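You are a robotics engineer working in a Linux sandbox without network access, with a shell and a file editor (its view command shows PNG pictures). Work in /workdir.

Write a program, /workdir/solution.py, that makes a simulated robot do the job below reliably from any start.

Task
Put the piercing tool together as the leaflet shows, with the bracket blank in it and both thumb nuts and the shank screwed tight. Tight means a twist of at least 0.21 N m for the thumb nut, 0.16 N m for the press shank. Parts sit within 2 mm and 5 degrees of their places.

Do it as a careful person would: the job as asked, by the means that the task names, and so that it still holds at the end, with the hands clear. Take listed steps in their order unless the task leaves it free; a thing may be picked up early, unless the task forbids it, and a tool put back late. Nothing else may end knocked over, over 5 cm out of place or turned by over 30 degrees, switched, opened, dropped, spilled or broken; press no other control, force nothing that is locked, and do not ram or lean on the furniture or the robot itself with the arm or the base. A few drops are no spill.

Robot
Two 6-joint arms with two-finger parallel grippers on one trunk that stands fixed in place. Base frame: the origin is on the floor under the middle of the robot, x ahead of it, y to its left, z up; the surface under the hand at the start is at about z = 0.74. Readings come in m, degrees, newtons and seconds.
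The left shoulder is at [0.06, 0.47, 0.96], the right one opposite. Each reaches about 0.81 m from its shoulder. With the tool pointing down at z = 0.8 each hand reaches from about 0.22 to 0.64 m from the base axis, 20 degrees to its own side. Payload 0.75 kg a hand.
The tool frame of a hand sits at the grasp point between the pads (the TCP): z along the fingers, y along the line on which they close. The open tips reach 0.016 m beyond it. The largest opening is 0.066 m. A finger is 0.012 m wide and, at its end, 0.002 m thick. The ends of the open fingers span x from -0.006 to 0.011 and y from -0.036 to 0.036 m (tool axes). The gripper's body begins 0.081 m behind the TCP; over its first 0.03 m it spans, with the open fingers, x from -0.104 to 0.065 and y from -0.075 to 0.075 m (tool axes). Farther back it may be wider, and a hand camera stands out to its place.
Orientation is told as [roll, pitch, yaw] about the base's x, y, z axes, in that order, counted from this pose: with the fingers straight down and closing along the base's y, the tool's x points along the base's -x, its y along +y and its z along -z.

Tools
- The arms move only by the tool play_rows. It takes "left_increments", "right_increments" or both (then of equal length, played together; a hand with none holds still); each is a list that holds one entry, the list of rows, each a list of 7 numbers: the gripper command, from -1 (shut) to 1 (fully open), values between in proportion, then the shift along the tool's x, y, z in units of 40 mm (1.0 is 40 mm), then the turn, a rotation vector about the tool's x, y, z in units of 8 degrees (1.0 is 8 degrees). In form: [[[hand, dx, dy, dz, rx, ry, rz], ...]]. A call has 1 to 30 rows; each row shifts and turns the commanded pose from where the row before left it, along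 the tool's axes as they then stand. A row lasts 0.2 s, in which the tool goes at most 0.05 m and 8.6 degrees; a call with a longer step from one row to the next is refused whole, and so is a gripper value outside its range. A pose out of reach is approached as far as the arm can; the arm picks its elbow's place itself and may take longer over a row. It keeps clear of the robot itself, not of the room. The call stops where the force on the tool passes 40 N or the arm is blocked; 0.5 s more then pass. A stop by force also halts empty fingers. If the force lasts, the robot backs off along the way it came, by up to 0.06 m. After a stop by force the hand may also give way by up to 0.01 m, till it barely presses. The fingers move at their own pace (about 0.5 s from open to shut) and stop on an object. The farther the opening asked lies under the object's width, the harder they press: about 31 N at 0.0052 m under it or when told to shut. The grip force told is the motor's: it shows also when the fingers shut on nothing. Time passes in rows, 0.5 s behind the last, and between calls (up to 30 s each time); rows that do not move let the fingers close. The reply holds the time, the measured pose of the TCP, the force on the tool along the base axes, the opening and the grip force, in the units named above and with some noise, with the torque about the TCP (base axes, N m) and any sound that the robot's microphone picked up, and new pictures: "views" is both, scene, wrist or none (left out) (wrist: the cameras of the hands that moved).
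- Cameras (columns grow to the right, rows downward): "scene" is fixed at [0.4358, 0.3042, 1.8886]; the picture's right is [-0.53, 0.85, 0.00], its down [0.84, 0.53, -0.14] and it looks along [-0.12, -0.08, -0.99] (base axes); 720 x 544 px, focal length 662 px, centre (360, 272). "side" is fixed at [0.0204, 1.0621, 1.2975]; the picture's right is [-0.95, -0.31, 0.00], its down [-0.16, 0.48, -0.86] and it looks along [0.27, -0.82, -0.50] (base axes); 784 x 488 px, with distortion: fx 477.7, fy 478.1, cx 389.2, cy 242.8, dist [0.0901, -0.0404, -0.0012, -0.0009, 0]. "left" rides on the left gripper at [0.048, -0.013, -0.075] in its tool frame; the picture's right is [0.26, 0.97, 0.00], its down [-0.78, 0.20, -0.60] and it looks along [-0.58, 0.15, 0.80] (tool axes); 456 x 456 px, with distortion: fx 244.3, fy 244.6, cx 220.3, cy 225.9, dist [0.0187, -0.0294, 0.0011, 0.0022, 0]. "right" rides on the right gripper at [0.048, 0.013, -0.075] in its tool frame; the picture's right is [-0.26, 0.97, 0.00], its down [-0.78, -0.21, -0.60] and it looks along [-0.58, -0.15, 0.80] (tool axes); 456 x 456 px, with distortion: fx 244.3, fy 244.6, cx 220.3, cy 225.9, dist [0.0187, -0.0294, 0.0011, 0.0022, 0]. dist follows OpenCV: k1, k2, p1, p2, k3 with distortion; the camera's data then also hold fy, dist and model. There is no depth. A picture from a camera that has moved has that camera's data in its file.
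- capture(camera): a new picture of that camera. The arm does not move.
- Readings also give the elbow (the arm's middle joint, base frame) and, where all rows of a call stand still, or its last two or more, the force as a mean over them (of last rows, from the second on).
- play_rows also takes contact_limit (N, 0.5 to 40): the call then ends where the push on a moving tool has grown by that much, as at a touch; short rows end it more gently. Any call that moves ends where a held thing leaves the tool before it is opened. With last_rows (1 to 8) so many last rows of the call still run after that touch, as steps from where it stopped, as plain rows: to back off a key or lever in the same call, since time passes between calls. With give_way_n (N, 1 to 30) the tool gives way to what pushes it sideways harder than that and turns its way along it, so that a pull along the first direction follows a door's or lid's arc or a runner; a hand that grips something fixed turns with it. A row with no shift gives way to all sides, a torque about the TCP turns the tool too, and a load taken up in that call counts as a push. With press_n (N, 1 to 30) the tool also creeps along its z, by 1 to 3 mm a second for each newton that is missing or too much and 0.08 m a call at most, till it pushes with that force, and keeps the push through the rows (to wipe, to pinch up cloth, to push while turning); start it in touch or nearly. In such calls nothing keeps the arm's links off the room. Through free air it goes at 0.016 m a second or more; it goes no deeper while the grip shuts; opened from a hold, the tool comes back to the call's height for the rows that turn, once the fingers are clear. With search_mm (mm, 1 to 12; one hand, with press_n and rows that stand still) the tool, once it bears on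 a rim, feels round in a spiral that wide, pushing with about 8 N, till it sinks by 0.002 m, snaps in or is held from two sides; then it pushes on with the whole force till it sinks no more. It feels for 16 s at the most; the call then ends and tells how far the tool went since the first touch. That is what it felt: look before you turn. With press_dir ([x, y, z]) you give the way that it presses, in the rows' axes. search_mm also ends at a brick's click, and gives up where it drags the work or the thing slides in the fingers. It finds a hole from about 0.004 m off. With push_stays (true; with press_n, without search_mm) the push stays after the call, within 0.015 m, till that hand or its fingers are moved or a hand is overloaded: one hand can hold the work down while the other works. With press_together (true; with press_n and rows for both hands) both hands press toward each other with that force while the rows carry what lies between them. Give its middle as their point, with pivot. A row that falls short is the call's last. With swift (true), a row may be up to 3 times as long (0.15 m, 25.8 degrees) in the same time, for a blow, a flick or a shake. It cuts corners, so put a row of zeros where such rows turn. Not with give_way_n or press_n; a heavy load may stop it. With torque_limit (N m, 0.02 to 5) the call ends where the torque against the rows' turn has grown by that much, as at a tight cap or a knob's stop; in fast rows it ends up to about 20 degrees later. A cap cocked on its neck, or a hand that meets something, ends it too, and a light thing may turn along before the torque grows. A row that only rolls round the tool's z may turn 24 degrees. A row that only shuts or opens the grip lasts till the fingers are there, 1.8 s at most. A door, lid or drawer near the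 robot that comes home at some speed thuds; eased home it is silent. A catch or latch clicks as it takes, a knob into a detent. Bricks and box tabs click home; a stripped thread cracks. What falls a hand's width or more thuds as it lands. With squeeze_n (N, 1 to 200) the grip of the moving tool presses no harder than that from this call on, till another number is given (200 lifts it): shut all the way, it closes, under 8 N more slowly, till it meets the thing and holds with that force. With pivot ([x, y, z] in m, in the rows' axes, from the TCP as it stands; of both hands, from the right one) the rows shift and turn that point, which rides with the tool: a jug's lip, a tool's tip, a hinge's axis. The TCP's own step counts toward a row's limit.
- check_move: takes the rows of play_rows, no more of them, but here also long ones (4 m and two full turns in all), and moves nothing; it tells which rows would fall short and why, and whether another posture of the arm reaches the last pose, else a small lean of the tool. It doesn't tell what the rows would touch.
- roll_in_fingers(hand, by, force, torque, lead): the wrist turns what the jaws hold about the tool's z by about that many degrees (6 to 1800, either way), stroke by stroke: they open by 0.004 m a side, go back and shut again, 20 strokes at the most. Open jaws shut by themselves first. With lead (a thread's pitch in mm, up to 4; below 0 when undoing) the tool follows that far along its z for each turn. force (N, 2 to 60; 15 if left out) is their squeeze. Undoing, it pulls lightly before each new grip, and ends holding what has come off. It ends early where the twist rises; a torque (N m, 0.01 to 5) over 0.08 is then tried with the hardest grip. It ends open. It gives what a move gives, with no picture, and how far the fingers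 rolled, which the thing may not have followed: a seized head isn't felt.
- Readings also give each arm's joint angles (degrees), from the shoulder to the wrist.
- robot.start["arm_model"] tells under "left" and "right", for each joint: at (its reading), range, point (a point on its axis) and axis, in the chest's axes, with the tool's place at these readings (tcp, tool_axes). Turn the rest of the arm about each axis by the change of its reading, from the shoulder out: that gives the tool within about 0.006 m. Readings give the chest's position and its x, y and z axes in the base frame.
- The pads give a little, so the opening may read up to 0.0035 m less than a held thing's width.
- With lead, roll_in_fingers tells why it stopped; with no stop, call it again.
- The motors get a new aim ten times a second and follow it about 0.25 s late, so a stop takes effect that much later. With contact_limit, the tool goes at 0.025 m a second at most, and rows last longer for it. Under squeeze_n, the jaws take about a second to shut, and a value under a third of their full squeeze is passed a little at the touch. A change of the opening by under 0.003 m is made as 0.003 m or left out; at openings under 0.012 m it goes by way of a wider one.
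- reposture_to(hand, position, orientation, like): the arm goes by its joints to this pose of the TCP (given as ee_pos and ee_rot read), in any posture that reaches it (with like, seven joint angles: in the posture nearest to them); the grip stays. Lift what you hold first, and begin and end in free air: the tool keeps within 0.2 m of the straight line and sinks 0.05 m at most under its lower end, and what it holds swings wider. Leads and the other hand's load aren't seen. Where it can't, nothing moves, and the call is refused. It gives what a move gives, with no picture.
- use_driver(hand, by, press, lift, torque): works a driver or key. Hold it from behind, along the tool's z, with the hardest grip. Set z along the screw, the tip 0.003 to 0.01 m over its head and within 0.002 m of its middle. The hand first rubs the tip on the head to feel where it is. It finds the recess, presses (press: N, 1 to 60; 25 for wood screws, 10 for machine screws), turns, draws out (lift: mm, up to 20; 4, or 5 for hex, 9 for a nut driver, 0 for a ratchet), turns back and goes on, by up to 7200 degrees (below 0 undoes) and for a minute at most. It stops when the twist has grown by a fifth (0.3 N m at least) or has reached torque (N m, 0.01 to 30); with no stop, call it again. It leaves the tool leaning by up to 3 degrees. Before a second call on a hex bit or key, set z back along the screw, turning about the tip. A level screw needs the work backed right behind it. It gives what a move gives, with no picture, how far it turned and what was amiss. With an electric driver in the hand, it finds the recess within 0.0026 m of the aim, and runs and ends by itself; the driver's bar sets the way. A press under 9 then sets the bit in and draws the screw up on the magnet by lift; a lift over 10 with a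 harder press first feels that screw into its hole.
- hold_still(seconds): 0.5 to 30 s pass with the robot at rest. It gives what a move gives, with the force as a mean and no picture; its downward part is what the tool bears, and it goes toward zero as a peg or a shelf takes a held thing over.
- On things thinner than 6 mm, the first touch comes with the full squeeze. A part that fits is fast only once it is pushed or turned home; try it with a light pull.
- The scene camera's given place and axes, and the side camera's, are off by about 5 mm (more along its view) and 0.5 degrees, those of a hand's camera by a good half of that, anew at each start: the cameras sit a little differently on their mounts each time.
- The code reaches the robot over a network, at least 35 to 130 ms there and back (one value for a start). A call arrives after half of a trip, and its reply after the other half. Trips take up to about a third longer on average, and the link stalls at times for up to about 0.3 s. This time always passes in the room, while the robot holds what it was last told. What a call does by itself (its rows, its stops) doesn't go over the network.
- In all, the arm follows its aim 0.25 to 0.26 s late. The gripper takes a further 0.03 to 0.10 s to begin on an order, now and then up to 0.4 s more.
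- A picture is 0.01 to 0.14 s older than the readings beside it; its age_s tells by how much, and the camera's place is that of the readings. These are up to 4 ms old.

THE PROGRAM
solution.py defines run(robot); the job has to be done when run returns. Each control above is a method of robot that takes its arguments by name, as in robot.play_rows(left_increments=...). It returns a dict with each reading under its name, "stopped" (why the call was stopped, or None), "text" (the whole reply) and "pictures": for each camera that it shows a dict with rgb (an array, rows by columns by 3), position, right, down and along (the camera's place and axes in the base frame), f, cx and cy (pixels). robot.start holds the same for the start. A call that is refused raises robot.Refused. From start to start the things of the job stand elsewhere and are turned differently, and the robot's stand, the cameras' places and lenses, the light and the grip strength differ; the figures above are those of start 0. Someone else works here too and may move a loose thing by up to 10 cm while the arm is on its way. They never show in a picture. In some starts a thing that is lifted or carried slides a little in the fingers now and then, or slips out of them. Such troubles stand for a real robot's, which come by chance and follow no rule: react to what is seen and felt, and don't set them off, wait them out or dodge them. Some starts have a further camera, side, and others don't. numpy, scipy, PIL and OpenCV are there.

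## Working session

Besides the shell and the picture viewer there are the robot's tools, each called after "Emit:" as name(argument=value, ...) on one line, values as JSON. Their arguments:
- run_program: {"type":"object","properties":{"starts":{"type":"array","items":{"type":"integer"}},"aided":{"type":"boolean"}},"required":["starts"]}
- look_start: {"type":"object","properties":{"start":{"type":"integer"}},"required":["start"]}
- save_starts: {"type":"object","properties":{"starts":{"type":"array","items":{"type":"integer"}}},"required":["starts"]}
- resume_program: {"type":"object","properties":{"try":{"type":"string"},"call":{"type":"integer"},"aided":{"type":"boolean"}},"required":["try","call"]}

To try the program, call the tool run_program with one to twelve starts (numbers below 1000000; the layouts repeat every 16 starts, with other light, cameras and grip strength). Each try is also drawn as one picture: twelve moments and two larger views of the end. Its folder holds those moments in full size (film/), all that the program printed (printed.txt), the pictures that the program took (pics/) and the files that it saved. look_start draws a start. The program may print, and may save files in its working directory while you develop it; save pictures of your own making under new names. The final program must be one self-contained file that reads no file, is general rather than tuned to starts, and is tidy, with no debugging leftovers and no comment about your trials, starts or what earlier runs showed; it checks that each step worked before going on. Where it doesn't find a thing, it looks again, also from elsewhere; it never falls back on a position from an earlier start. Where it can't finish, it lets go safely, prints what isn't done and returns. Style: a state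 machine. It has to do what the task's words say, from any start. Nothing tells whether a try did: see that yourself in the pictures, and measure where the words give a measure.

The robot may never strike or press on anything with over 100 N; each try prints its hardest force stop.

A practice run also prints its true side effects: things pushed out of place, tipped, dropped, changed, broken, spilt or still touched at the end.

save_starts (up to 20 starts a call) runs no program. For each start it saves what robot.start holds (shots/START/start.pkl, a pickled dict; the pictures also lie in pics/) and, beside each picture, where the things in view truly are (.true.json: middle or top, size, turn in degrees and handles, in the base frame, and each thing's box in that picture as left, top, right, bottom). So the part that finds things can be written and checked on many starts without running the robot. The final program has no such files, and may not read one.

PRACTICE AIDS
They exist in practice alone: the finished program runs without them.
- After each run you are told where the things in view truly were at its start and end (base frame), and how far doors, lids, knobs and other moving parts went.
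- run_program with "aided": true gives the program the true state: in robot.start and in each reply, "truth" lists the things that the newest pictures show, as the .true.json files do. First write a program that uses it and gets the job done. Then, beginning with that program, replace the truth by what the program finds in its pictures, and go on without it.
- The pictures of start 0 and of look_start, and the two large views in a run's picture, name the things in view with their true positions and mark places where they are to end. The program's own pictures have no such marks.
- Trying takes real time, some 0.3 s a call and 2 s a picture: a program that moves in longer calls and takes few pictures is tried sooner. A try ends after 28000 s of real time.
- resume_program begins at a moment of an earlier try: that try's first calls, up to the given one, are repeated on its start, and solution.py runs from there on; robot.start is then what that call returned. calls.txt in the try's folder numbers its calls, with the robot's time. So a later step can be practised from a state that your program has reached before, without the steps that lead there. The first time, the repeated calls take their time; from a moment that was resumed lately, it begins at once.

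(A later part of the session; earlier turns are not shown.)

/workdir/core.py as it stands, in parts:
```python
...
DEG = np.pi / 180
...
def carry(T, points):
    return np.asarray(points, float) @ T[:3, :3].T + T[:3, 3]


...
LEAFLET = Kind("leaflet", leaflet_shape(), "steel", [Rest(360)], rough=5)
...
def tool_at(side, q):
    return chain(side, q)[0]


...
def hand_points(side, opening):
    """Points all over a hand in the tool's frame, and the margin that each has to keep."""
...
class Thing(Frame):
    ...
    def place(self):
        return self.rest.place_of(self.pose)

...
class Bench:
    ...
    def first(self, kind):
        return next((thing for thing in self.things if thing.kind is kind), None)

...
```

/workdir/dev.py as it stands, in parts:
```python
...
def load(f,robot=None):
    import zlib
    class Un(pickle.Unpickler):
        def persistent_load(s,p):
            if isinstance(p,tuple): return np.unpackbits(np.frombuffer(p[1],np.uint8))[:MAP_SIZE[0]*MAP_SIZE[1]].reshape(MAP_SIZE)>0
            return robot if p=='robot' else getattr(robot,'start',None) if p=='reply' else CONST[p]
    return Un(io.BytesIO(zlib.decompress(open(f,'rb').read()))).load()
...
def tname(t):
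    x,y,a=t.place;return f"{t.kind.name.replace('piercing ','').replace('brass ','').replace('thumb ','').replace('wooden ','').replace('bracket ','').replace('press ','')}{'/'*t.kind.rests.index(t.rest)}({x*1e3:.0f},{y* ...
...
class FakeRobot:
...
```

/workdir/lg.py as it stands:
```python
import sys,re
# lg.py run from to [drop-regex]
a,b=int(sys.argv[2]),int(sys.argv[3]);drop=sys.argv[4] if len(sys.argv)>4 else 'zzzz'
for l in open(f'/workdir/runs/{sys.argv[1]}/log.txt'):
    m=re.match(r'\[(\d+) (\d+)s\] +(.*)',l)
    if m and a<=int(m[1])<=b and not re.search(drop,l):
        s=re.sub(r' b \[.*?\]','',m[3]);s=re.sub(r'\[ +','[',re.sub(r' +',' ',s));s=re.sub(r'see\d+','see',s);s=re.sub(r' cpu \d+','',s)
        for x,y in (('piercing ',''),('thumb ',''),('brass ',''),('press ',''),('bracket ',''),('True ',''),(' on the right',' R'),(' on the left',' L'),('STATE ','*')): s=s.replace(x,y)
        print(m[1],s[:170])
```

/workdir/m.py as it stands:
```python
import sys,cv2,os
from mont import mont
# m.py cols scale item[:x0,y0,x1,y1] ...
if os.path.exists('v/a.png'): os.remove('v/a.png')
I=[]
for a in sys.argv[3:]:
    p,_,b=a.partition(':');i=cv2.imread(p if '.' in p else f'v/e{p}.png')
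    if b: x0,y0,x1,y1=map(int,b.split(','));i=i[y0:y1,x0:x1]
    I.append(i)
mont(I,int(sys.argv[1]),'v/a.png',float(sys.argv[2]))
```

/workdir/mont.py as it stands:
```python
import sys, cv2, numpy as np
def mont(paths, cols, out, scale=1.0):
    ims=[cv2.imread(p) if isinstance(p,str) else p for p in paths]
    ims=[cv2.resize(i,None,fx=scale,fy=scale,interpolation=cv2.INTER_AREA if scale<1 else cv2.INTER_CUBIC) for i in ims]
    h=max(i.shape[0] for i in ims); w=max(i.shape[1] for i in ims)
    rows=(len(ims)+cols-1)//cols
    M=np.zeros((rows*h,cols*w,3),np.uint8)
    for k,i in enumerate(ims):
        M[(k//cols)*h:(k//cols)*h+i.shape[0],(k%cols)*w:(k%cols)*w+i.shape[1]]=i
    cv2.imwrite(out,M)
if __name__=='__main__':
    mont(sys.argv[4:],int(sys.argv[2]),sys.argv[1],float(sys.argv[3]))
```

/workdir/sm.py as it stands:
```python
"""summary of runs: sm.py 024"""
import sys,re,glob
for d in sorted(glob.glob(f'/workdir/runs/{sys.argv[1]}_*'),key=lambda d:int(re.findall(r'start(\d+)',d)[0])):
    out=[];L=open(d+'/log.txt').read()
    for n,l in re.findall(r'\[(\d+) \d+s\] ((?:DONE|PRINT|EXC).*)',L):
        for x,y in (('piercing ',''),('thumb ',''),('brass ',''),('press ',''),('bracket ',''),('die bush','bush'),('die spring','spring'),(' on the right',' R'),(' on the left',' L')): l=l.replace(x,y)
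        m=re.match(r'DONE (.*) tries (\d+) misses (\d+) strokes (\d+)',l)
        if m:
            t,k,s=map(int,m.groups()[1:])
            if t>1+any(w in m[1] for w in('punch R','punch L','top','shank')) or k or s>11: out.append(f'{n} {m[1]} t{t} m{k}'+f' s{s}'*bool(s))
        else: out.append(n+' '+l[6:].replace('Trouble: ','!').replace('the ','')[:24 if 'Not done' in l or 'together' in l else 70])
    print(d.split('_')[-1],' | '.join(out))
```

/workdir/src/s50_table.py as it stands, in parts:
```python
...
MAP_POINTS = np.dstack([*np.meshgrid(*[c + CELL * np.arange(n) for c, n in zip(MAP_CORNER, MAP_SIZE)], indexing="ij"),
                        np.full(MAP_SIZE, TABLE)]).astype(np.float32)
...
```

Emit:
run_program(starts=[18,28,16,17,20,27,30,34])

```text
start 18: the program ran to its end; ended at 3537 s after 2308 calls; force stops 0; side effects: none; picture: runs/027_start18/film.png
truly, at the start (base frame, m): die plate middle [0.396, 0.257, 0.759], turned -103.0 degrees; bracket blank middle [0.517, 0.356, 0.75], turned -88.0 degrees; punch plate middle [0.704, 0.329, 0.745], turned 135.0 degrees; top plate middle [0.598, -0.355, 0.753], turned -25.0 degrees; die bush middle [0.616, -0.102, 0.747], turned 147.0 degrees; brass spacer middle [0.362, 0.002, 0.75], turned 46.0 degrees; die spring middle [0.525, 0.209, 0.759], turned -124.0 degrees; piercing punch middle [0.412, 0.052, 0.745], turned 74.0 degrees; die bush middle [0.352, 0.078, 0.747], turned -61.0 degrees; brass spacer middle [0.633, 0.214, 0.75], turned 27.0 degrees; die spring middle [0.618, 0.116, 0.759], turned -122.0 degrees; piercing punch middle [0.392, -0.176, 0.745], turned 103.0 degrees; thumb nut middle [0.444, -0.29, 0.747], turned -12.0 degrees; thumb nut middle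 [0.45, 0.121, 0.747], turned -177.0 degrees; press shank middle [0.396, -0.093, 0.753], turned 56.0 degrees
truly, at the end (base frame, m): die plate middle [0.535, 0.005, 0.777], turned 90.0 degrees; bracket blank middle [0.535, 0.004, 0.782], turned -89.0 degrees; punch plate middle [0.535, 0.004, 0.821], turned 90.0 degrees; top plate middle [0.536, 0.006, 0.839], turned 90.0 degrees; die bush middle [0.535, 0.046, 0.765], turned -23.0 degrees; brass spacer middle [0.536, -0.079, 0.768], turned -69.0 degrees; die spring middle [0.535, -0.079, 0.797], turned 132.0 degrees; piercing punch middle [0.536, 0.046, 0.812], turned 81.0 degrees; die bush middle [0.536, -0.037, 0.765], turned -10.0 degrees; brass spacer middle [0.535, 0.088, 0.768], turned 86.0 degrees; die spring middle [0.536, 0.089, 0.797], turned -65.0 degrees; piercing punch middle [0.536, -0.037, 0.812], turned 99.0 degrees; thumb nut middle [0.535, -0.079, 0.848], turned -140.0 degrees; thumb nut middle [0.535, 0.089, 0.848], turned -123.0 degrees; press shank middle [0.475, 0.003, 0.763], turned -55.0 degrees
[476] Trouble: the left arm fell short
[2184] Trouble: the fingers miss the press shank
[2308] Not done: press shank
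end report press shank calls 2308 t 3537 cpu 164

start 28: the program ran to its end; ended at 1506 s after 423 calls; force stops 1, the hardest at 40 N; side effects: none; picture: runs/027_start28/film.png
truly, at the start (base frame, m): die plate middle [0.249, 0.217, 0.759], turned -47.0 degrees; bracket blank middle [0.247, 0.405, 0.75], turned 86.0 degrees; punch plate middle [0.546, 0.506, 0.745], turned 91.0 degrees; top plate middle [0.566, -0.219, 0.753], turned 40.0 degrees; die bush middle [0.311, 0.389, 0.747], turned -44.0 degrees; brass spacer middle [0.444, 0.56, 0.75], turned 101.0 degrees; die spring middle [0.459, 0.427, 0.759], turned 16.0 degrees; piercing punch middle [0.276, -0.125, 0.745], turned -115.0 degrees; die bush middle [0.214, 0.601, 0.747], turned 149.0 degrees; brass spacer middle [0.394, 0.406, 0.75], turned -11.0 degrees; die spring middle [0.362, 0.333, 0.759], turned 165.0 degrees; piercing punch middle [0.416, -0.055, 0.745], turned 159.0 degrees; thumb nut middle [0.425, -0.237, 0.747], turned 107.0 degrees; thumb nut middle [0.317, -0.052, 0.747], turned 27.0 degrees; press shank middle [0.306, -0.183, 0.753], turned 77.0 degrees; leaflet middle [0.586, 0.119, 0.883], turned -80.0 degrees
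truly, at the end (base frame, m): die plate middle [0.249, 0.217, 0.759], turned -47.0 degrees; bracket blank middle [0.247, 0.405, 0.75], turned 86.0 degrees; punch plate middle [0.546, 0.506, 0.745], turned 91.0 degrees; top plate middle [0.566, -0.219, 0.753], turned 40.0 degrees; die bush middle [0.311, 0.389, 0.747], turned -44.0 degrees; brass spacer middle [0.444, 0.56, 0.75], turned 101.0 degrees; die spring middle [0.459, 0.427, 0.759], turned 16.0 degrees; piercing punch middle [0.276, -0.125, 0.745], turned -115.0 degrees; die bush middle [0.214, 0.601, 0.747], turned 149.0 degrees; brass spacer middle [0.394, 0.406, 0.75], turned -11.0 degrees; die spring middle [0.362, 0.333, 0.759], turned 165.0 degrees; piercing punch middle [0.416, -0.055, 0.745], turned 159.0 degrees; thumb nut middle [0.425, -0.237, 0.747], turned 107.0 degrees; thumb nut middle [0.317, -0.052, 0.747], turned 27.0 degrees; press shank middle [0.306, -0.183, 0.753], turned 77.0 degrees
[60] Trouble: stopped in row 28 (left hand): the force on the tool passed its limit at 40 N (the readings are from 
[91] Trouble: the base is not in sight
[116] Trouble: the base is not in sight
[141] Trouble: the base is not in sight
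[166] Trouble: the base is not in sight
[193] Trouble: the base is not in sight
[218] Trouble: the base is not in sight
[245] Trouble: the base is not in sight
[270] Trouble: the base is not in sight
[294] Trouble: the base is not in sight
[321] Trouble: the base is not in sight
[346] Trouble: the base is not in sight
[370] Trouble: the base is not in sight
[393] Trouble: the base is not in sight
[420] Trouble: the base is not in sight
[423] Not done: die plate, die bush on the right, die bush on the left, bracket blank, brass spacer on the right, br
end report die plate calls 423 t 1506 cpu 334

start 16: the program ran to its end; ended at 683 s after 287 calls; force stops 0; side effects: none; picture: runs/027_start16/film.png
truly, at the start (base frame, m): die plate middle [0.279, 0.358, 0.759], turned -97.0 degrees; bracket blank middle [0.284, 0.63, 0.75], turned 57.0 degrees; punch plate middle [0.507, 0.517, 0.745], turned 135.0 degrees; top plate middle [0.487, -0.025, 0.753], turned 98.0 degrees; die bush middle [0.469, 0.119, 0.747], turned 13.0 degrees; brass spacer middle [0.205, 0.263, 0.75], turned -64.0 degrees; die spring middle [0.226, 0.194, 0.759], turned -12.0 degrees; piercing punch middle [0.392, -0.214, 0.745], turned -134.0 degrees; die bush middle [0.378, 0.321, 0.747], turned 148.0 degrees; brass spacer middle [0.458, 0.28, 0.75], turned 44.0 degrees; die spring middle [0.215, 0.401, 0.759], turned -71.0 degrees; piercing punch middle [0.327, -0.165, 0.745], turned 175.0 degrees; thumb nut middle [0.301, -0.044, 0.747], turned 138.0 degrees; thumb nut middle [0.294, -0.249, 0.747], turned -115.0 degrees; press shank middle [0.284, 0.074, 0.753], turned 13.0 degrees; leaflet middle [0.613, 0.202, 0.883], turned -89.0 degrees
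truly, at the end (base frame, m): die plate middle [0.385, 0.155, 0.777], turned 90.0 degrees; bracket blank middle [0.284, 0.63, 0.75], turned 57.0 degrees; punch plate middle [0.507, 0.517, 0.745], turned 135.0 degrees; top plate middle [0.487, -0.025, 0.753], turned 98.0 degrees; die bush middle [0.385, 0.114, 0.772], turned -126.0 degrees; brass spacer middle [0.205, 0.263, 0.75], turned -64.0 degrees; die spring middle [0.226, 0.194, 0.759], turned -12.0 degrees; piercing punch middle [0.392, -0.214, 0.745], turned -134.0 degrees; die bush middle [0.384, 0.133, 0.8], turned 111.0 degrees; brass spacer middle [0.458, 0.28, 0.75], turned 44.0 degrees; die spring middle [0.215, 0.401, 0.759], turned -71.0 degrees; piercing punch middle [0.327, -0.165, 0.745], turned 175.0 degrees; thumb nut middle [0.301, -0.044, 0.747], turned 138.0 degrees; thumb nut middle [0.294, -0.249, 0.747], turned -115.0 degrees; press shank middle [0.284, 0.074, 0.753], turned 13.0 degrees
[169] Trouble: the die bush is not seen in the fingers
[287] Not done: die bush on the right, die bush on the left, bracket blank, brass spacer on the right, brass spacer 
end report die bush on the right calls 287 t 683 cpu 59

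start 17: the program ran to its end; ended at 1660 s after 1243 calls; force stops 0; side effects: none; picture: runs/027_start17/film.png
truly, at the start (base frame, m): die plate middle [0.242, 0.328, 0.759], turned 105.0 degrees; bracket blank middle [0.329, 0.532, 0.75], turned -178.0 degrees; punch plate middle [0.419, 0.331, 0.745], turned 14.0 degrees; top plate middle [0.486, -0.192, 0.753], turned 74.0 degrees; die bush middle [0.309, 0.42, 0.747], turned -71.0 degrees; brass spacer middle [0.496, 0.05, 0.75], turned 54.0 degrees; die spring middle [0.474, 0.148, 0.759], turned -61.0 degrees; piercing punch middle [0.254, -0.095, 0.745], turned -31.0 degrees; die bush middle [0.472, 0.429, 0.747], turned -152.0 degrees; brass spacer middle [0.277, 0.173, 0.75], turned 153.0 degrees; die spring middle [0.206, 0.114, 0.759], turned 156.0 degrees; piercing punch middle [0.353, -0.292, 0.745], turned -91.0 degrees; thumb nut middle [0.322, 0.021, 0.747], turned 81.0 degrees; thumb nut middle [0.309, -0.06, 0.747], turned -85.0 degrees; press shank middle [0.389, -0.163, 0.753], turned -101.0 degrees; leaflet middle [0.614, 0.139, 0.883], turned -89.0 degrees
truly, at the end (base frame, m): die plate middle [0.386, 0.154, 0.777], turned -90.0 degrees; bracket blank middle [0.386, 0.155, 0.782], turned -89.0 degrees; punch plate middle [0.386, 0.155, 0.821], turned 90.0 degrees; top plate middle [0.386, 0.155, 0.839], turned -90.0 degrees; die bush middle [0.386, 0.195, 0.765], turned 35.0 degrees; brass spacer middle [0.385, 0.238, 0.768], turned -143.0 degrees; die spring middle [0.386, 0.071, 0.797], turned 67.0 degrees; piercing punch middle [0.385, 0.196, 0.812], turned 113.0 degrees; die bush middle [0.386, 0.113, 0.765], turned 117.0 degrees; brass spacer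 middle [0.385, 0.071, 0.768], turned -24.0 degrees; die spring middle [0.385, 0.239, 0.797], turned 157.0 degrees; piercing punch middle [0.385, 0.114, 0.812], turned 80.0 degrees; thumb nut middle [0.385, 0.071, 0.848], turned -135.0 degrees; thumb nut middle [0.385, 0.239, 0.848], turned -174.0 degrees; press shank middle [0.386, 0.155, 0.863], turned 136.0 degrees
[1243] The piercing tool is together, with the nuts and the shank tight.
end report ALL calls 1243 t 1660 cpu 82

start 20: the program ran to its end; ended at 1809 s after 1293 calls; force stops 0; side effects: none; picture: runs/027_start20/film.png
truly, at the start (base frame, m): die plate middle [0.368, 0.407, 0.759], turned -60.0 degrees; bracket blank middle [0.43, 0.62, 0.75], turned -165.0 degrees; punch plate middle [0.526, 0.524, 0.745], turned -90.0 degrees; top plate middle [0.582, -0.186, 0.753], turned 45.0 degrees; die bush middle [0.372, 0.192, 0.747], turned -133.0 degrees; brass spacer middle [0.339, 0.112, 0.75], turned -133.0 degrees; die spring middle [0.611, 0.393, 0.759], turned -169.0 degrees; piercing punch middle [0.451, -0.14, 0.745], turned -29.0 degrees; die bush middle [0.413, 0.061, 0.747], turned 177.0 degrees; brass spacer middle [0.389, 0.249, 0.75], turned -92.0 degrees; die spring middle [0.299, 0.552, 0.759], turned 152.0 degrees; piercing punch middle [0.431, -0.016, 0.745], turned -50.0 degrees; thumb nut middle [0.369, -0.01, 0.747], turned 167.0 degrees; thumb nut middle [0.585, 0.098, 0.747], turned -44.0 degrees; press shank middle [0.336, -0.147, 0.753], turned 72.0 degrees; leaflet middle [0.719, 0.311, 0.883], turned -90.0 degrees
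truly, at the end (base frame, m): die plate middle [0.486, 0.204, 0.777], turned 90.0 degrees; bracket blank middle [0.486, 0.205, 0.782], turned -90.0 degrees; punch plate middle [0.485, 0.204, 0.821], turned 90.0 degrees; top plate middle [0.486, 0.205, 0.839], turned -90.0 degrees; die bush middle [0.485, 0.164, 0.765], turned 138.0 degrees; brass spacer middle [0.485, 0.12, 0.768], turned -177.0 degrees; die spring middle [0.485, 0.12, 0.797], turned 158.0 degrees; piercing punch middle [0.485, 0.163, 0.812], turned 132.0 degrees; die bush middle [0.486, 0.246, 0.765], turned -100.0 degrees; brass spacer middle [0.486, 0.289, 0.768], turned -92.0 degrees; die spring middle [0.485, 0.289, 0.797], turned 138.0 degrees; piercing punch middle [0.485, 0.246, 0.812], turned 115.0 degrees; thumb nut middle [0.485, 0.121, 0.848], turned 179.0 degrees; thumb nut middle [0.485, 0.289, 0.848], turned 31.0 degrees; press shank middle [0.486, 0.205, 0.863], turned 153.0 degrees
[815] Trouble: stopped in row 17 (left hand): the held thing left the tool; the commanded pose is now the measured o
[1293] The piercing tool is together, with the nuts and the shank tight.
end report ALL calls 1293 t 1809 cpu 82

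start 27: the program ran to its end; ended at 1762 s after 1301 calls; force stops 0; side effects: none; picture: runs/027_start27/film.png
truly, at the start (base frame, m): die plate middle [0.354, 0.383, 0.759], turned 85.0 degrees; bracket blank middle [0.346, 0.558, 0.75], turned 20.0 degrees; punch plate middle [0.559, 0.385, 0.745], turned 62.0 degrees; top plate middle [0.638, -0.258, 0.753], turned 128.0 degrees; die bush middle [0.435, 0.301, 0.747], turned -76.0 degrees; brass spacer middle [0.609, 0.073, 0.75], turned -166.0 degrees; die spring middle [0.301, 0.1, 0.759], turned 126.0 degrees; piercing punch middle [0.367, 0.099, 0.745], turned 134.0 degrees; die bush middle [0.605, 0.128, 0.747], turned 6.0 degrees; brass spacer middle [0.324, 0.185, 0.75], turned -12.0 degrees; die spring middle [0.427, 0.432, 0.759], turned 114.0 degrees; piercing punch middle [0.409, 0.023, 0.745], turned -156.0 degrees; thumb nut middle [0.379, 0.278, 0.747], turned 33.0 degrees; thumb nut middle [0.403, -0.041, 0.747], turned -172.0 degrees; press shank middle [0.346, -0.044, 0.753], turned 104.0 degrees; leaflet middle [0.714, 0.155, 0.883], turned -90.0 degrees
truly, at the end (base frame, m): die plate middle [0.486, 0.154, 0.777], turned -90.0 degrees; bracket blank middle [0.486, 0.154, 0.782], turned -90.0 degrees; punch plate middle [0.486, 0.154, 0.821], turned 90.0 degrees; top plate middle [0.486, 0.154, 0.839], turned 90.0 degrees; die bush middle [0.485, 0.113, 0.765], turned 119.0 degrees; brass spacer middle [0.486, 0.238, 0.768], turned -96.0 degrees; die spring middle [0.485, 0.071, 0.797], turned 22.0 degrees; piercing punch middle [0.485, 0.196, 0.812], turned 96.0 degrees; die bush middle [0.485, 0.196, 0.765], turned -27.0 degrees; brass spacer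 middle [0.485, 0.07, 0.768], turned 159.0 degrees; die spring middle [0.486, 0.239, 0.797], turned 113.0 degrees; piercing punch middle [0.486, 0.113, 0.812], turned 98.0 degrees; thumb nut middle [0.485, 0.071, 0.848], turned -60.0 degrees; thumb nut middle [0.485, 0.239, 0.848], turned -172.0 degrees; press shank middle [0.486, 0.154, 0.863], turned 114.0 degrees
[1301] The piercing tool is together, with the nuts and the shank tight.
end report ALL calls 1301 t 1762 cpu 80

start 30: the program ran to its end; ended at 683 s after 302 calls; force stops 0; side effects: none; picture: runs/027_start30/film.png
truly, at the start (base frame, m): die plate middle [0.29, 0.267, 0.759], turned -67.0 degrees; bracket blank middle [0.302, 0.414, 0.75], turned -30.0 degrees; punch plate middle [0.541, 0.346, 0.745], turned 78.0 degrees; top plate middle [0.62, -0.348, 0.753], turned 70.0 degrees; die bush middle [0.51, -0.026, 0.747], turned -164.0 degrees; brass spacer middle [0.518, 0.092, 0.75], turned -130.0 degrees; die spring middle [0.408, 0.166, 0.759], turned -165.0 degrees; piercing punch middle [0.474, -0.357, 0.745], turned -103.0 degrees; die bush middle [0.265, -0.011, 0.747], turned 38.0 degrees; brass spacer middle [0.45, 0.348, 0.75], turned -51.0 degrees; die spring middle [0.624, 0.269, 0.759], turned -129.0 degrees; piercing punch middle [0.338, -0.011, 0.745], turned 150.0 degrees; thumb nut middle [0.519, -0.138, 0.747], turned 17.0 degrees; thumb nut middle [0.321, -0.201, 0.747], turned -164.0 degrees; press shank middle [0.255, -0.132, 0.753], turned -140.0 degrees; leaflet middle [0.666, -0.015, 0.883], turned -92.0 degrees
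truly, at the end (base frame, m): die plate middle [0.436, 0.004, 0.777], turned 90.0 degrees; bracket blank middle [0.302, 0.414, 0.75], turned -30.0 degrees; punch plate middle [0.541, 0.346, 0.745], turned 78.0 degrees; top plate middle [0.62, -0.348, 0.753], turned 70.0 degrees; die bush middle [0.436, 0.046, 0.772], turned 161.0 degrees; brass spacer middle [0.518, 0.092, 0.75], turned -130.0 degrees; die spring middle [0.408, 0.166, 0.759], turned -165.0 degrees; piercing punch middle [0.474, -0.357, 0.745], turned -103.0 degrees; die bush middle [0.436, -0.037, 0.765], turned -43.0 degrees; brass spacer middle [0.45, 0.348, 0.75], turned -51.0 degrees; die spring middle [0.624, 0.269, 0.759], turned -129.0 degrees; piercing punch middle [0.338, -0.011, 0.745], turned 150.0 degrees; thumb nut middle [0.519, -0.138, 0.747], turned 17.0 degrees; thumb nut middle [0.321, -0.201, 0.747], turned -164.0 degrees; press shank middle [0.255, -0.132, 0.753], turned -140.0 degrees
[25] Trouble: the base is not in sight
[302] Not done: die bush on the left, bracket blank, brass spacer on the right, brass spacer on the left, die spring
end report die bush on the left calls 302 t 683 cpu 76

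start 34: the program ran to its end; ended at 3646 s after 2646 calls; force stops 0; side effects: none; picture: runs/027_start34/film.png
truly, at the start (base frame, m): die plate middle [0.396, 0.257, 0.759], turned -103.0 degrees; bracket blank middle [0.517, 0.355, 0.75], turned -88.0 degrees; punch plate middle [0.704, 0.329, 0.745], turned 135.0 degrees; top plate middle [0.598, -0.356, 0.753], turned -25.0 degrees; die bush middle [0.616, -0.102, 0.747], turned 147.0 degrees; brass spacer middle [0.362, 0.002, 0.75], turned 46.0 degrees; die spring middle [0.525, 0.209, 0.759], turned -124.0 degrees; piercing punch middle [0.412, 0.052, 0.745], turned 74.0 degrees; die bush middle [0.352, 0.078, 0.747], turned -61.0 degrees; brass spacer middle [0.633, 0.214, 0.75], turned 27.0 degrees; die spring middle [0.618, 0.116, 0.759], turned -122.0 degrees; piercing punch middle [0.392, -0.176, 0.745], turned 103.0 degrees; thumb nut middle [0.444, -0.29, 0.747], turned -12.0 degrees; thumb nut middle [0.45, 0.121, 0.747], turned -177.0 degrees; press shank middle [0.396, -0.094, 0.753], turned 56.0 degrees
truly, at the end (base frame, m): die plate middle [0.535, 0.005, 0.777], turned 90.0 degrees; bracket blank middle [0.535, 0.006, 0.782], turned -90.0 degrees; punch plate middle [0.535, 0.005, 0.821], turned 90.0 degrees; top plate middle [0.536, 0.005, 0.839], turned 90.0 degrees; die bush middle [0.535, 0.046, 0.765], turned -90.0 degrees; brass spacer middle [0.535, -0.079, 0.768], turned 66.0 degrees; die spring middle [0.535, -0.079, 0.797], turned 84.0 degrees; piercing punch middle [0.535, 0.046, 0.812], turned 81.0 degrees; die bush middle [0.536, -0.037, 0.765], turned -4.0 degrees; brass spacer middle [0.535, 0.088, 0.768], turned 86.0 degrees; die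 spring middle [0.535, 0.089, 0.797], turned -67.0 degrees; piercing punch middle [0.535, -0.037, 0.812], turned 99.0 degrees; thumb nut middle [0.535, -0.079, 0.848], turned -137.0 degrees; thumb nut middle [0.535, 0.089, 0.848], turned -26.0 degrees; press shank middle [0.536, 0.005, 0.863], turned 111.0 degrees
[2646] The piercing tool is together, with the nuts and the shank tight.
end report ALL calls 2646 t 3646 cpu 130
```

```bash
cd /workdir && python sm.py 027 | cut -c1-420; python lg.py 027_start28 0 66 "move|grip" | cut -c1-210
```

```text
start16 169 !bush is not seen in fingers | 287 Not done: bush R, bush L
start17 119 bush R t1 m1 | 1243 The tool is together, wi
start18 194 bush R t1 m4 | 476 !left arm fell short | 576 bush L t4 m3 | 790 spring R t2 m0 | 1027 punch plate t1 m4 | 1704 nut R t1 m0 s49 | 2073 nut L t1 m0 s23 | 2184 !fingers miss shank | 2308 Not done: shank
start20 815 !stopped in row 17 (left hand): held thing left tool; commanded pose i | 1064 nut L t4 m0 s9 | 1293 The tool is together, wi
start27 1053 nut L t2 m0 s9 | 1300 shank t3 m0 s9 | 1301 The tool is together, wi
start28 60 !stopped in row 28 (left hand): force on tool passed its limit at 40 N | 91 !base is not in sight | 116 !base is not in sight | 141 !base is not in sight | 166 !base is not in sight | 193 !base is not in sight | 218 !base is not in sight | 245 !base is not in sight | 270 !base is not in sight | 294 !base is not in sight | 321 !base is not in sight | 346 !base is not in sight | 370 !base is not in sight | 3
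start30 25 !base is not in sight | 163 bush R t1 m1 | 302 Not done: bush L, blank,
start34 215 die plate t1 m4 | 333 bush L t2 m0 | 536 spring R t2 m0 | 1289 nut R t1 m0 s49 | 1604 nut L t1 m0 s22 | 2644 shank t4 m0 s80 | 2646 The tool is together, wi
0 *find_base die plate
1 see base False 0.56 n325 d1.9 [-3. -46.5 -4.7 -0.2 0.3 2.2]
1 survey1 5.1s + punch plate(614,-182,44) punch plate(552,515,91) block(389,-64,90) shank/(309,-181,-104) nut(431,-235) nut(322,-50) die spring(463,437) spacer(398,415) sha
6 survey6 1.5s + leaflet(592,129,-80) - 
8 survey8 2.3s + - 
11 survey11 2.1s + - 
13 see base 0.79 n1197 d2.8 [-10. -10. 17.2 1.7 -4.9 -0.7]
13 survey13 3.3s + base(380,150,-92) die plate(292,232,132) punch/(495,119,-95) - 
13 *calibrate die plate
17 see base 0.85 n1465 d2.1 [6. -0.2 0.4 -0.5 -1.1 5.8]
17 see leaflet 1.00 n158 d0.3 [-7.8 -1.1 -0.1 -0. -0. 0.4]
20 see base 0.87 n1728 d0.8 [-1.2 -0.4 -0.7 -0.2 0.3 0. ]
20 see leaflet 0.99 n358 d0.2 [1.3 -0.9 0.3 -0. -0. 0. ]
22 see base 0.81 n2095 d1.1 [-1. 0.3 -0.5 0.1 0.2 0.2]
22 see leaflet 0.99 n568 d4.0 [3.5 5. 1.4 0.3 -2.1 0.1]
26 see base 0.83 n1753 d4.8 [0.4 -4.6 0.4 0.9 -0.9 0.2]
26 see leaflet 0.90 n422 d0.7 [0.7 0.2 -3.6 0.1 0. 0. ]
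28 see base 0.85 n2012 d2.5 [0.1 3.5 -0.5 0.8 -0.2 0. ]
28 see leaflet 1.00 n42 d0.3 [1. 0.2 0.1 -0. -0. 0.2]
31 see base 0.87 n1514 d1.9 [1. 0.5 0. 0.3 -0.5 -0. ]
31 see leaflet 0.99 n151 d0.4 [-2. -0.4 -0.7 0. -0. -0. ]
31 *take_stock die plate
33 survey33 1.8s + punch plate(552,516,91) punch plate(574,-224,40) shank/(309,-180,-104) nut(431,-233) die spring(463,436) nut(322,-50) spacer(448,570) punch/(375,-84,-95) 
35 survey35 0.4s + die bush(214,608) die bush(242,457) - 
37 survey37 0.2s + - 
40 survey40 0.2s + - 
44 survey44 0.2s + - 
49 see base 0.79 n976 d1.3 [-1.5 -0.2 -0.1 0.1 0.4 0.1]
49 survey49 0.4s + nut(323,-54) die bush(424,-41) - 
54 survey54 0.2s + - 
58 survey58 0.3s + nut(429,-240) - 
60 reply play_rows ['stops so far: 1, the hardest at 40 N', 'stopped in row 28 (left hand): the force on the tool passed its limit at 40 N (the readings are from after the s
60 PRINT Trouble: stopped in row 28 (left hand): the force on the tool passed its limit at 40 N (the readings are from after the stop); the commanded pose is now the measure
60 *recover die plate
61 reply play_rows ['stops so far: 1, the hardest at 40 N']
62 reply play_rows ['stops so far: 1, the hardest at 40 N']
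62 *find_base die plate
63 survey63 5.4s + leaflet(443,267,-99) punch plate(551,515,91) die plate(254,221,133) shank/(309,-180,-104) nut(431,-233) nut(322,-49) spacer(449,568) punch/(279,-124,154) 
64 reply play_rows ['stops so far: 1, the hardest at 40 N']
65 reply reposture_to ['stops so far: 1, the hardest at 40 N']
66 survey66 0.6s + nut(403,-56) spacer/(402,-107,172) - 
```

```bash
cd /workdir && python lg.py 027_start28 54 62 "grip" | cut -c1-330 | head -20; python lg.py 027_start28 63 92 "move|grip|reply" | cut -c1-160; python m.py 3 0.36 runs/027_start28/w/o33.jpg runs/027_start28/w/o63.jpg runs/027_start28/w/o58.jpg
```

```text
54 survey54 0.2s + - 
56 move l 836.4 off [-3.2 -0.8 -0.4 0.1 0.3 0.2] F [0.2 1.8 1.7] 
57 move r 633.5 off [-2.9 -0.7 -0. 0.1 0.1 0.1] F [-3.4 -3.3 0.2] 
58 survey58 0.3s + nut(429,-240) - 
59 move r 628.5 off [0.9 0.3 0.6 -0.1 0.1 -0.1] F [1.1 -2. 1. ] 
60 reply play_rows ['stops so far: 1, the hardest at 40 N', 'stopped in row 28 (left hand): the force on the tool passed its limit at 40 N (the readings are from after the s
60 move l 672.0 off [1.6 14.1 86.2 0.2 -1.4 2.5] F [-8.4 -0.1 -2.1] stopped in row 28 
60 PRINT Trouble: stopped in row 28 (left hand): the force on the tool passed its limit at 40 N (the readings are from after the stop); the commanded pose is now the measure
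60 *recover die plate
61 reply play_rows ['stops so far: 1, the hardest at 40 N']
62 reply play_rows ['stops so far: 1, the hardest at 40 N']
62 *find_base die plate
63 survey63 5.4s + leaflet(443,267,-99) punch plate(551,515,91) die plate(254,221,133) shank/(309,-180,-104) nut(431,-233) nut(322,-49) spacer(449,568) punch/(2
66 survey66 0.6s + nut(403,-56) spacer/(402,-107,172) - 
68 survey68 1.5s + die plate(539,-26,100) - 
71 survey71 1.2s + - 
73 survey73 1.7s + die spring(326,378) shank/(228,480,-101) spacer(362,442) die bush(282,432) - 
76 survey76 1.8s + - 
80 see base False 0.26 n1600 d0.9 [-4.6 -21.1 5.8 -0.3 1.4 0.3]
80 survey80 2.4s + punch/(660,92,108) - 
82 survey82 1.5s + - 
85 survey85 1.9s + - 
87 survey87 2.4s + - 
91 survey91 1.4s + die bush(397,-366) - 
91 PRINT Trouble: the base is not in sight
91 *recover die plate
```

View /workdir/v/a.png

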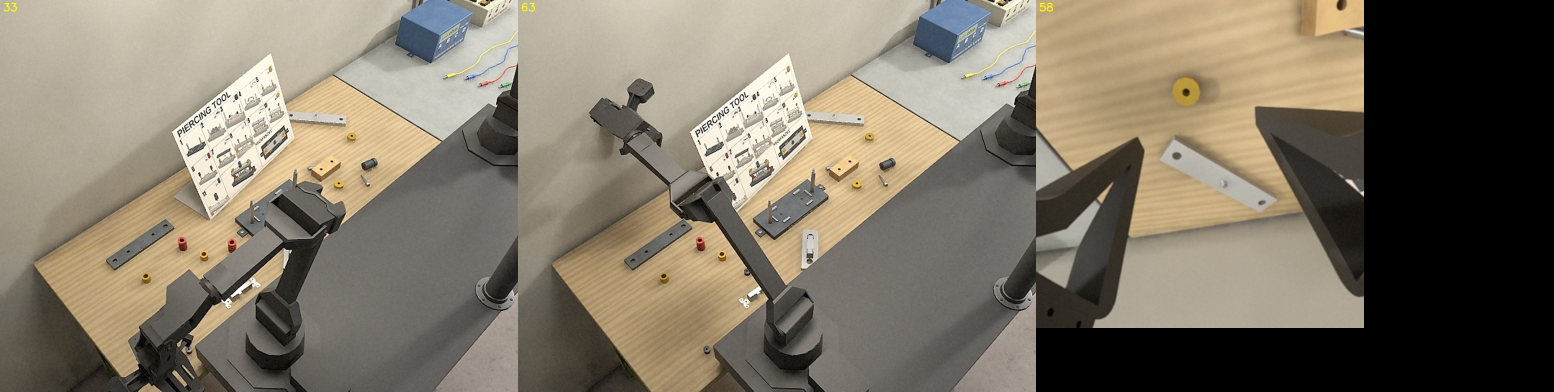

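```bash
cd /workdir && cat > t_x.py <<'E'
from dev import *
rec=[r for r in pickle.load(open('runs/027_start28/rec.pkl','rb')) if r['call']==60][0]
for k in('goal','q'): T=tool_at('left',rec[k]);print(k,T[:3,3]*1e3,T[:3,2],T[:3,0],rec[k]/DEG)
job,n,_=load('runs/027_start28/w/c60_recover.pk',FakeRobot());b=job.bench
print('far',MAP_POINTS[b.top][:,0].max(),tname(b.first(LEAFLET)))
h=b.hands[0];P=carry(h.pose,hand_points('left',h.opening)[0]);print(P.max(0),P.min(0))
cv2.imwrite('v/a.png',np.hstack([b.top,b.unseen]).astype(np.uint8)[::2,::2]*255)
for f in sorted(glob.glob('runs/02[467]_start*')):
    c=sorted(glob.glob(f+'/w/c*_choose.pk'),key=os.path.getmtime)
    if c:
        b=load(c[-1],FakeRobot())[0].bench;L=b.first(LEAFLET);cnt=b.top.sum(1);xs=MAP_POINTS[:,0,0]
        print(f[5:].replace('_start','s'),'%.0f/%.0f/%s'%(1e3*xs[cnt>0].max(),1e3*xs[cnt>0.5*cnt.max()].max(),L and '%.0f'%(L.place[0]*1e3)),end='; ')
E
python t_x.py; cat src/s50_table.py | sed -n 1,95p
```

```text
goal [633.6 403.4 926. ] [ 0.1 -0.4 -0.9] [-0.2  0.9 -0.4] [  1.4  44.3  50.5 -24.1  79.7  82.1]
q [ 635.2  417.5 1012.2] [ 0.2 -0.4 -0.9] [-0.2  0.9 -0.4] [  2.7  43.9  34.8 -23.4  92.7  75.1]
far 0.73 leaflet(594,123,-80)
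[0.7 0.6 1.2] [0.5 0.4 1. ]
024s10 702/698/589; 024s11 806/796/718; 024s12 698/694/588; 024s13 694/690/611; 024s14 746/744/666; 024s2 850/850/768; 024s3 748/744/666; 024s5 800/796/720; 024s6 754/752/643; 024s7 804/796/727; 024s8 748/742/668; 024s9 752/746/670; 026s16 702/700/618; 026s18 866/864/771; 026s19 752/742/667; 026s23 808/804/725; 026s26 702/696/591; 026s28 736/704/577; 026s29 692/684/612; 026s31 760/754/614; 027s16 706/702/617; 027s17 710/708/616; 027s18 866/862/769; 027s20 802/800/717; 027s27 802/802/720; 027s30 762/756/670; 027s34 860/860/768; # ------------------------------------------------------------------ finding things on the table

CELL = 2 * MM
MAP_CORNER, MAP_SIZE = np.array([-0.1, -0.9]), (560, 950)  # rows run along x, columns along y
MAP_POINTS = np.dstack([*np.meshgrid(*[c + CELL * np.arange(n) for c, n in zip(MAP_CORNER, MAP_SIZE)], indexing="ij"),
                        np.full(MAP_SIZE, TABLE)]).astype(np.float32)


def disc(radius):
    size = 2 * int(round(radius / CELL)) + 1
    return cv2.getStructuringElement(cv2.MORPH_ELLIPSE, (size, size))


def fill_hull(image, cells, value=1):
    """Fills the convex hull of (row, column) points, given with fractions."""
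    hull = cv2.convexHull(np.round(np.clip(cells[:, ::-1], -8000, 8000) * 16).astype(np.int32))
    cv2.fillConvexPoly(image, hull, value, cv2.LINE_8, 4)


def ramp(values, low, high):
    return np.clip((values - low) / (high - low), 0, 1).astype(np.float32)


class Find:
    """A kind of thing that may rest at a place, with how well its silhouette explains what is seen there."""

    def __init__(self, kind, rest, place, gain, likeness):
        self.kind, self.rest, self.place, self.gain, self.likeness = kind, rest, place, gain, likeness
        self.pose = rest.at(*place)


class TableView:
    """A picture laid out on the table's plane, with a measure of what is not bare wood."""

    def __init__(self, picture, camera, screens):
        self.eye = camera[:3, 3]
        seen = carry(inverse(camera), MAP_POINTS)
        pixels = picture.project(seen)
        sharp = (np.linalg.norm(seen, axis=2) * np.sqrt(np.linalg.norm(seen, axis=2) / (self.eye[2] - TABLE))
                 < 3.4 * MM * picture.focal[0])
        self.known = picture.covers(pixels) & (seen[..., 2] > 0.02) & sharp
        for shape, T, margin in screens:
            self.known &= ~self.silhouette(shape, T, margin)
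        self.in_sight = self.known.copy()
        logs = np.log(picture.sample(cv2.GaussianBlur(picture.rgb, (0, 0), 0.8), pixels) + 8)
        warmth, greenness = logs[..., 0] - logs[..., 2], 2 * logs[..., 1] - logs[..., 0] - logs[..., 2]
        x, y = MAP_POINTS[..., 0], MAP_POINTS[..., 1]
        middle = self.known & (x > 0.2) & (x < 0.75) & (y > -0.4) & (y < 0.7)
        if middle.sum() < 500:
            middle = np.ones(MAP_SIZE, bool)
        wood = middle & (warmth > np.percentile(warmth[middle], 80) - 0.15)
        warmth, greenness = warmth - np.median(warmth[wood]), greenness - np.median(greenness[wood])
        self.wood = self._largest_areas(self.known & (np.abs(warmth) < 0.12) & (np.abs(greenness) < 0.09))
        top = np.zeros(MAP_SIZE, np.uint8)
        if self.wood.any():
            fill_hull(top, np.argwhere(self.wood & ~ndimage.binary_erosion(self.wood)))
        self.top = top > 0
        self.known &= cv2.erode(top, disc(4 * MM)) > 0
        light, weight = logs.mean(2), self.wood.astype(np.float32)
        near = [cv2.blur(m, (17, 17)) + 0.01 * cv2.blur(m, (81, 81)) for m in (light * weight, weight)]
        self.light = light - near[0] / np.maximum(near[1], 1e-6)
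        glare = ramp(logs[..., 0], np.log(235), np.log(255))
        brass, red = ramp(greenness + 0.12 * glare, 0.09, 0.22), ramp(-greenness, 0.25, 0.5)
        self.matter = np.max([ramp(-warmth, 0.07, 0.27), ramp(-self.light, 0.35, 0.7), ramp(self.light, 0.2, 0.45), brass, red], 0)
        blinding = ramp(logs.min(2), np.log(205), np.log(240))  # either metal may mirror the lamp
        self.colours = {"brass": np.maximum(brass, blinding), "yellow": brass, "red": red,
                        "steel": np.clip(self.matter - brass - red, 0, 1), "orange": ramp(warmth, 0.05, 0.12) * (1 - brass) * (1 - red)}

    @staticmethod
    def _largest_areas(mask):
        _, labels, stats, _ = cv2.connectedComponentsWithStats(cv2.morphologyEx(mask.astype(np.uint8), cv2.MORPH_OPEN, disc(4 * MM)))
        return (labels > 0) & (stats[labels, cv2.CC_STAT_AREA] * CELL ** 2 > 0.004)

    def _cast(self, shape, T):
        """For each solid, the cells on which its corners fall as seen from the eye."""
        for corners, _ in shape.solids:
            points = carry(T, corners)
            stretch = (self.eye[2] - TABLE) / np.maximum(self.eye[2] - points[:, 2:], 4 * MM)
            yield (self.eye[:2] + (points[:, :2] - self.eye[:2]) * stretch - MAP_CORNER) / CELL

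    def silhouette(self, shape, T, margin=0.0):
        mask = np.zeros(MAP_SIZE, np.uint8)
        for cells in self._cast(shape, T):
            fill_hull(mask, cells)
        return (cv2.dilate(mask, disc(margin)) if margin else mask) > 0

    def _template(self, shape, T):
        """The softened silhouette with a border, and the cell at which it begins."""
        solids = list(self._cast(shape, T))
        cells = np.vstack(solids)
        low = np.maximum(np.floor(cells.min(0)).astype(int) - 5, -200)
        size = np.minimum(np.ceil(cells.max(0)).astype(int) + 6, np.array(MAP_SIZE) + 200) - low
        fine = 3 if size.max() < 150 else 1
        mask = np.zeros(np.maximum(size, 1) * fine, np.float32)
        for cells in solids:
```

View /workdir/v/a.png

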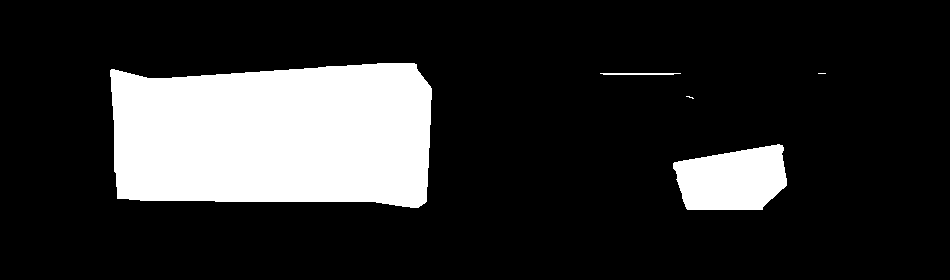

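```bash
cd /workdir && grep -E "see[0-9]+ base|survey[0-9]+ .*(leaflet|base)\(|STATE find" runs/027_start28/log.txt | sed -E 's/(survey[0-9]+) [0-9.]+s \+ .*((leaflet|base)\([^)]*\)).*/\1 \2/; s/^\[[0-9]+ [0-9]+s\] *//; s/ \[.*//; s/STATE find_base.*/|/' | sed -n 18,70p | tr '\n' ';'; echo; echo; python lg.py 027_start30 0 36 "move|grip|reply" | cut -c1-110; sed -n 95,199p src/s50_table.py
```

```text
|;see119 base False 0.53 n509 d2.7;survey121 leaflet(595,114,-80);|;survey144 leaflet(596,133,-77);see153 base False 0.30 n1040 d3.8;|;survey169 leaflet(592,121,-80);|;survey196 leaflet(576,128,-78);|;survey221 leaflet(578,123,-76);|;survey248 leaflet(591,134,-79);|;survey273 leaflet(598,134,-76);|;survey297 leaflet(574,128,-77);|;survey324 leaflet(592,132,-79);|;survey349 leaflet(596,134,-77);|;survey373 leaflet(602,134,-74);see382 base False 0.32 n996 d3.8;|;survey396 leaflet(592,121,-80);

0 *find_base die plate
1 survey1 3.7s + leaflet(674,-17,-93) punch plate(551,345,77) die plate(454,-42,27) blank(311,416,-31) shank/(
6 survey6 3.4s + die plate(298,267,112) die plate(432,70,63) block(442,-221,90) nut(326,-202) nut(525,-140) nu
8 survey8 2.0s + - 
11 survey11 2.1s + - 
14 survey14 2.1s + - 
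18 survey18 1.8s + - 
22 survey22 2.4s + - 
25 survey25 2.3s + - 
25 PRINT Trouble: the base is not in sight
25 *recover die plate
27 *find_base die plate
28 see base 0.88 n998 d1.5 [-1.6 1.1 8.7 0.1 -0.1 0.3]
28 survey28 4.9s + leaflet(674,-18,-93) base(439,4,-90) punch plate(551,345,77) die plate(298,268,111) block(4
30 survey30 0.6s + - 
30 *calibrate die plate
33 see base 0.85 n1680 d1.1 [-1.5 5.3 -0.1 -0.4 -0.4 3. ]
33 see leaflet 0.89 n553 d2.8 [3.5 9. -1.2 -0.1 -1.6 0.6]
35 see base 0.84 n1471 d1.6 [-0.3 -1.6 0.4 -0.4 -0.2 -0.1]
        for cells in solids:
            fill_hull(mask, (cells - low + 0.5) * fine - 0.5)
        mask = cv2.resize(mask, None, fx=1 / fine, fy=1 / fine, interpolation=cv2.INTER_AREA)
        return cv2.GaussianBlur(mask, (0, 0), 0.6), low

    @staticmethod
    def _window(image, low, size):
        return cv2.warpAffine(image, np.array([[1.0, 0, -low[1]], [0, 1.0, -low[0]]]), (int(size[1]), int(size[0])),
                              flags=cv2.INTER_NEAREST)

    def match(self, kind, rest, place, reach, yaws, free):
        """The best place for kind within reach of place, judged on the free cells; None if nothing there is like it."""
        weight = free.astype(np.float32)
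        matter = (self.colours["orange"] if kind.colour == "orange" else self.matter) * weight
        least_seen, slack, best = 0.12 if kind is LEAFLET else 0.62, np.ceil(np.ones(2) * reach / CELL).astype(int), None
        for yaw in yaws:
            template, low = self._template(kind.shape, rest.at(place[0], place[1], yaw))
            window = low - slack, np.array(template.shape) + 2 * slack
            overlap = cv2.matchTemplate(self._window(matter, *window), template, cv2.TM_CCORR)
            energy = np.maximum(cv2.matchTemplate(self._window(weight, *window), template ** 2, cv2.TM_CCORR), 1e-3)
            seen = energy / max((template ** 2).sum(), 1e-3)
            gain = np.where(seen > least_seen, overlap ** 2 / energy * (1 if kind is LEAFLET else np.sqrt(seen)), 0)
            step = np.array(np.unravel_index(gain.argmax(), gain.shape))
            if gain.max() > (best[0] if best else 0):
                best = gain.max(), yaw, step - slack, template, low, overlap[tuple(step)], energy[tuple(step)]
        if best is None:
            return None
        gain, yaw, step, template, low, overlap, energy = best
        around = self._window(matter, low + step, template.shape) * cv2.dilate((template > 0.5).astype(np.uint8), disc(8 * MM))
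        likeness = overlap / np.sqrt(energy * (around ** 2).sum() + 1e-6)
        share, yellow = ((self._window(self.colours[name] * weight, low + step, template.shape) * template).sum() / overlap
                         for name in (kind.colour, "yellow"))
        if overlap < (0.4 if energy < 250 else 0.6) * energy or likeness < 0.72:
            return None
        if share < (0.2 if kind.colour == "brass" else 0.4) or (kind.colour == "steel" and kind is not LEAFLET and yellow > 0.15):
            return None
        usual = rest is kind.rests[kind in (PUNCH, SHANK)]
        return Find(kind, rest, (*(np.array(place[:2]) + step * CELL), yaw), gain * (1 if usual else 0.8), likeness)

    def match_all_ways(self, kind, rest, place, reach, free):
        stride = np.clip(4 * MM / kind.shape.radius, 4 * DEG, 12 * DEG)
        yaws = np.arange(-125, -54, 5) * DEG if kind is LEAFLET else np.arange(0, rest.period + 1e-6, stride)
        find = self.match(kind, rest, place, reach, yaws, free)
        for _ in range(2):
            if find:
                yaws = find.place[2] + (np.linspace(-1, 1, 7) * stride if rest.period else np.zeros(1))
                find = self.match(kind, rest, find.place, 0.15 * kind.shape.radius + 4 * MM, yaws, free)
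        return find

    def search(self, kinds, free):
        """What rests on the free cells: of the kinds, those that explain the patches there best."""
        finds, free, tried = [], free.copy(), {}
        for _ in range(3):
            rivals = []
            for colour in sorted({kind.colour for kind in kinds}):
                patches = cv2.morphologyEx(((self.colours[colour] > 0.4) & free).astype(np.uint8), cv2.MORPH_CLOSE, disc(2 * MM))
                for column, row, columns, rows, area in cv2.connectedComponentsWithStats(patches)[2][1:]:
                    key = colour, column, row, columns, rows, area
                    if area >= 14 and key not in tried:
                        tried[key] = self._explain([k for k in kinds if k.colour == colour], key, free)
                        rivals += tried[key]
            for find in sorted(rivals, key=lambda rival: -rival.gain):
                cells = self.silhouette(find.kind.shape, find.pose)
                if find.kind is LEAFLET:
                    fits = all(other.kind is not LEAFLET for other in finds)
                else:
                    fits = (free & cells).sum() > 0.7 * (self.known & cells).sum() and (
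                        find.kind.shape.radius > 40 * MM or self.shows(find.kind.shape, find.pose, 0.55 if find.likeness > 0.9 else 0.85))
                if fits:
                    finds.append(find)
                    free &= ~self.silhouette(find.kind.shape, find.pose, 12 * MM if find.kind is LEAFLET else 4 * MM)
        return finds

    def _explain(self, kinds, patch, free):
        _, column, row, columns, rows, area = patch
        middle = MAP_CORNER + CELL * np.array([row + rows / 2, column + columns / 2])
        finds = []
        for kind in kinds:
            for rest in kind.rests[kind is PUNCH:]:
                height = carry(rest.pose, kind.shape.middle)[2] * (kind is not LEAFLET)
                place = middle + (self.eye[:2] - middle) * min(height / (self.eye[2] - TABLE), 0.8)
                size = self._template(kind.shape, rest.at(*place, -90 * DEG))[0].sum()
                if (0.1 if kind is LEAFLET else 0.3) * size < area < 14 * size:
                    reach = CELL * np.array([rows, columns]) / 2 + 0.25 * kind.shape.radius
                    finds.append(self.match_all_ways(kind, rest, place, reach, free))
        return [find for find in finds if find]

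    def shows(self, shape, T, share=0.85):
        """Whether that share of a thing there, with the table round it, would be in plain view."""
        cells = self.silhouette(shape, T, 6 * MM)
        return (cells & self.known).sum() > share * cells.sum()

    def bare(self, shape, T, reach):
        """Whether nothing within reach of there fills such a thing's silhouette."""
        template, low = self._template(shape, T)
        slack = int(reach / CELL)
        matter = np.maximum(self.matter, self.colours["orange"])
        window = self._window(np.where(self.known, matter, np.float32(0.5)), low - slack, np.array(template.shape) + 2 * slack)
        return cv2.matchTemplate(window, template, cv2.TM_CCORR).max() < 0.3 * (template ** 2).sum()

    def lightness(self, shape, T):
        cells = self.silhouette(shape, T) & self.known
        return float(np.median(self.light[cells])) if cells.any() else 0.0
```

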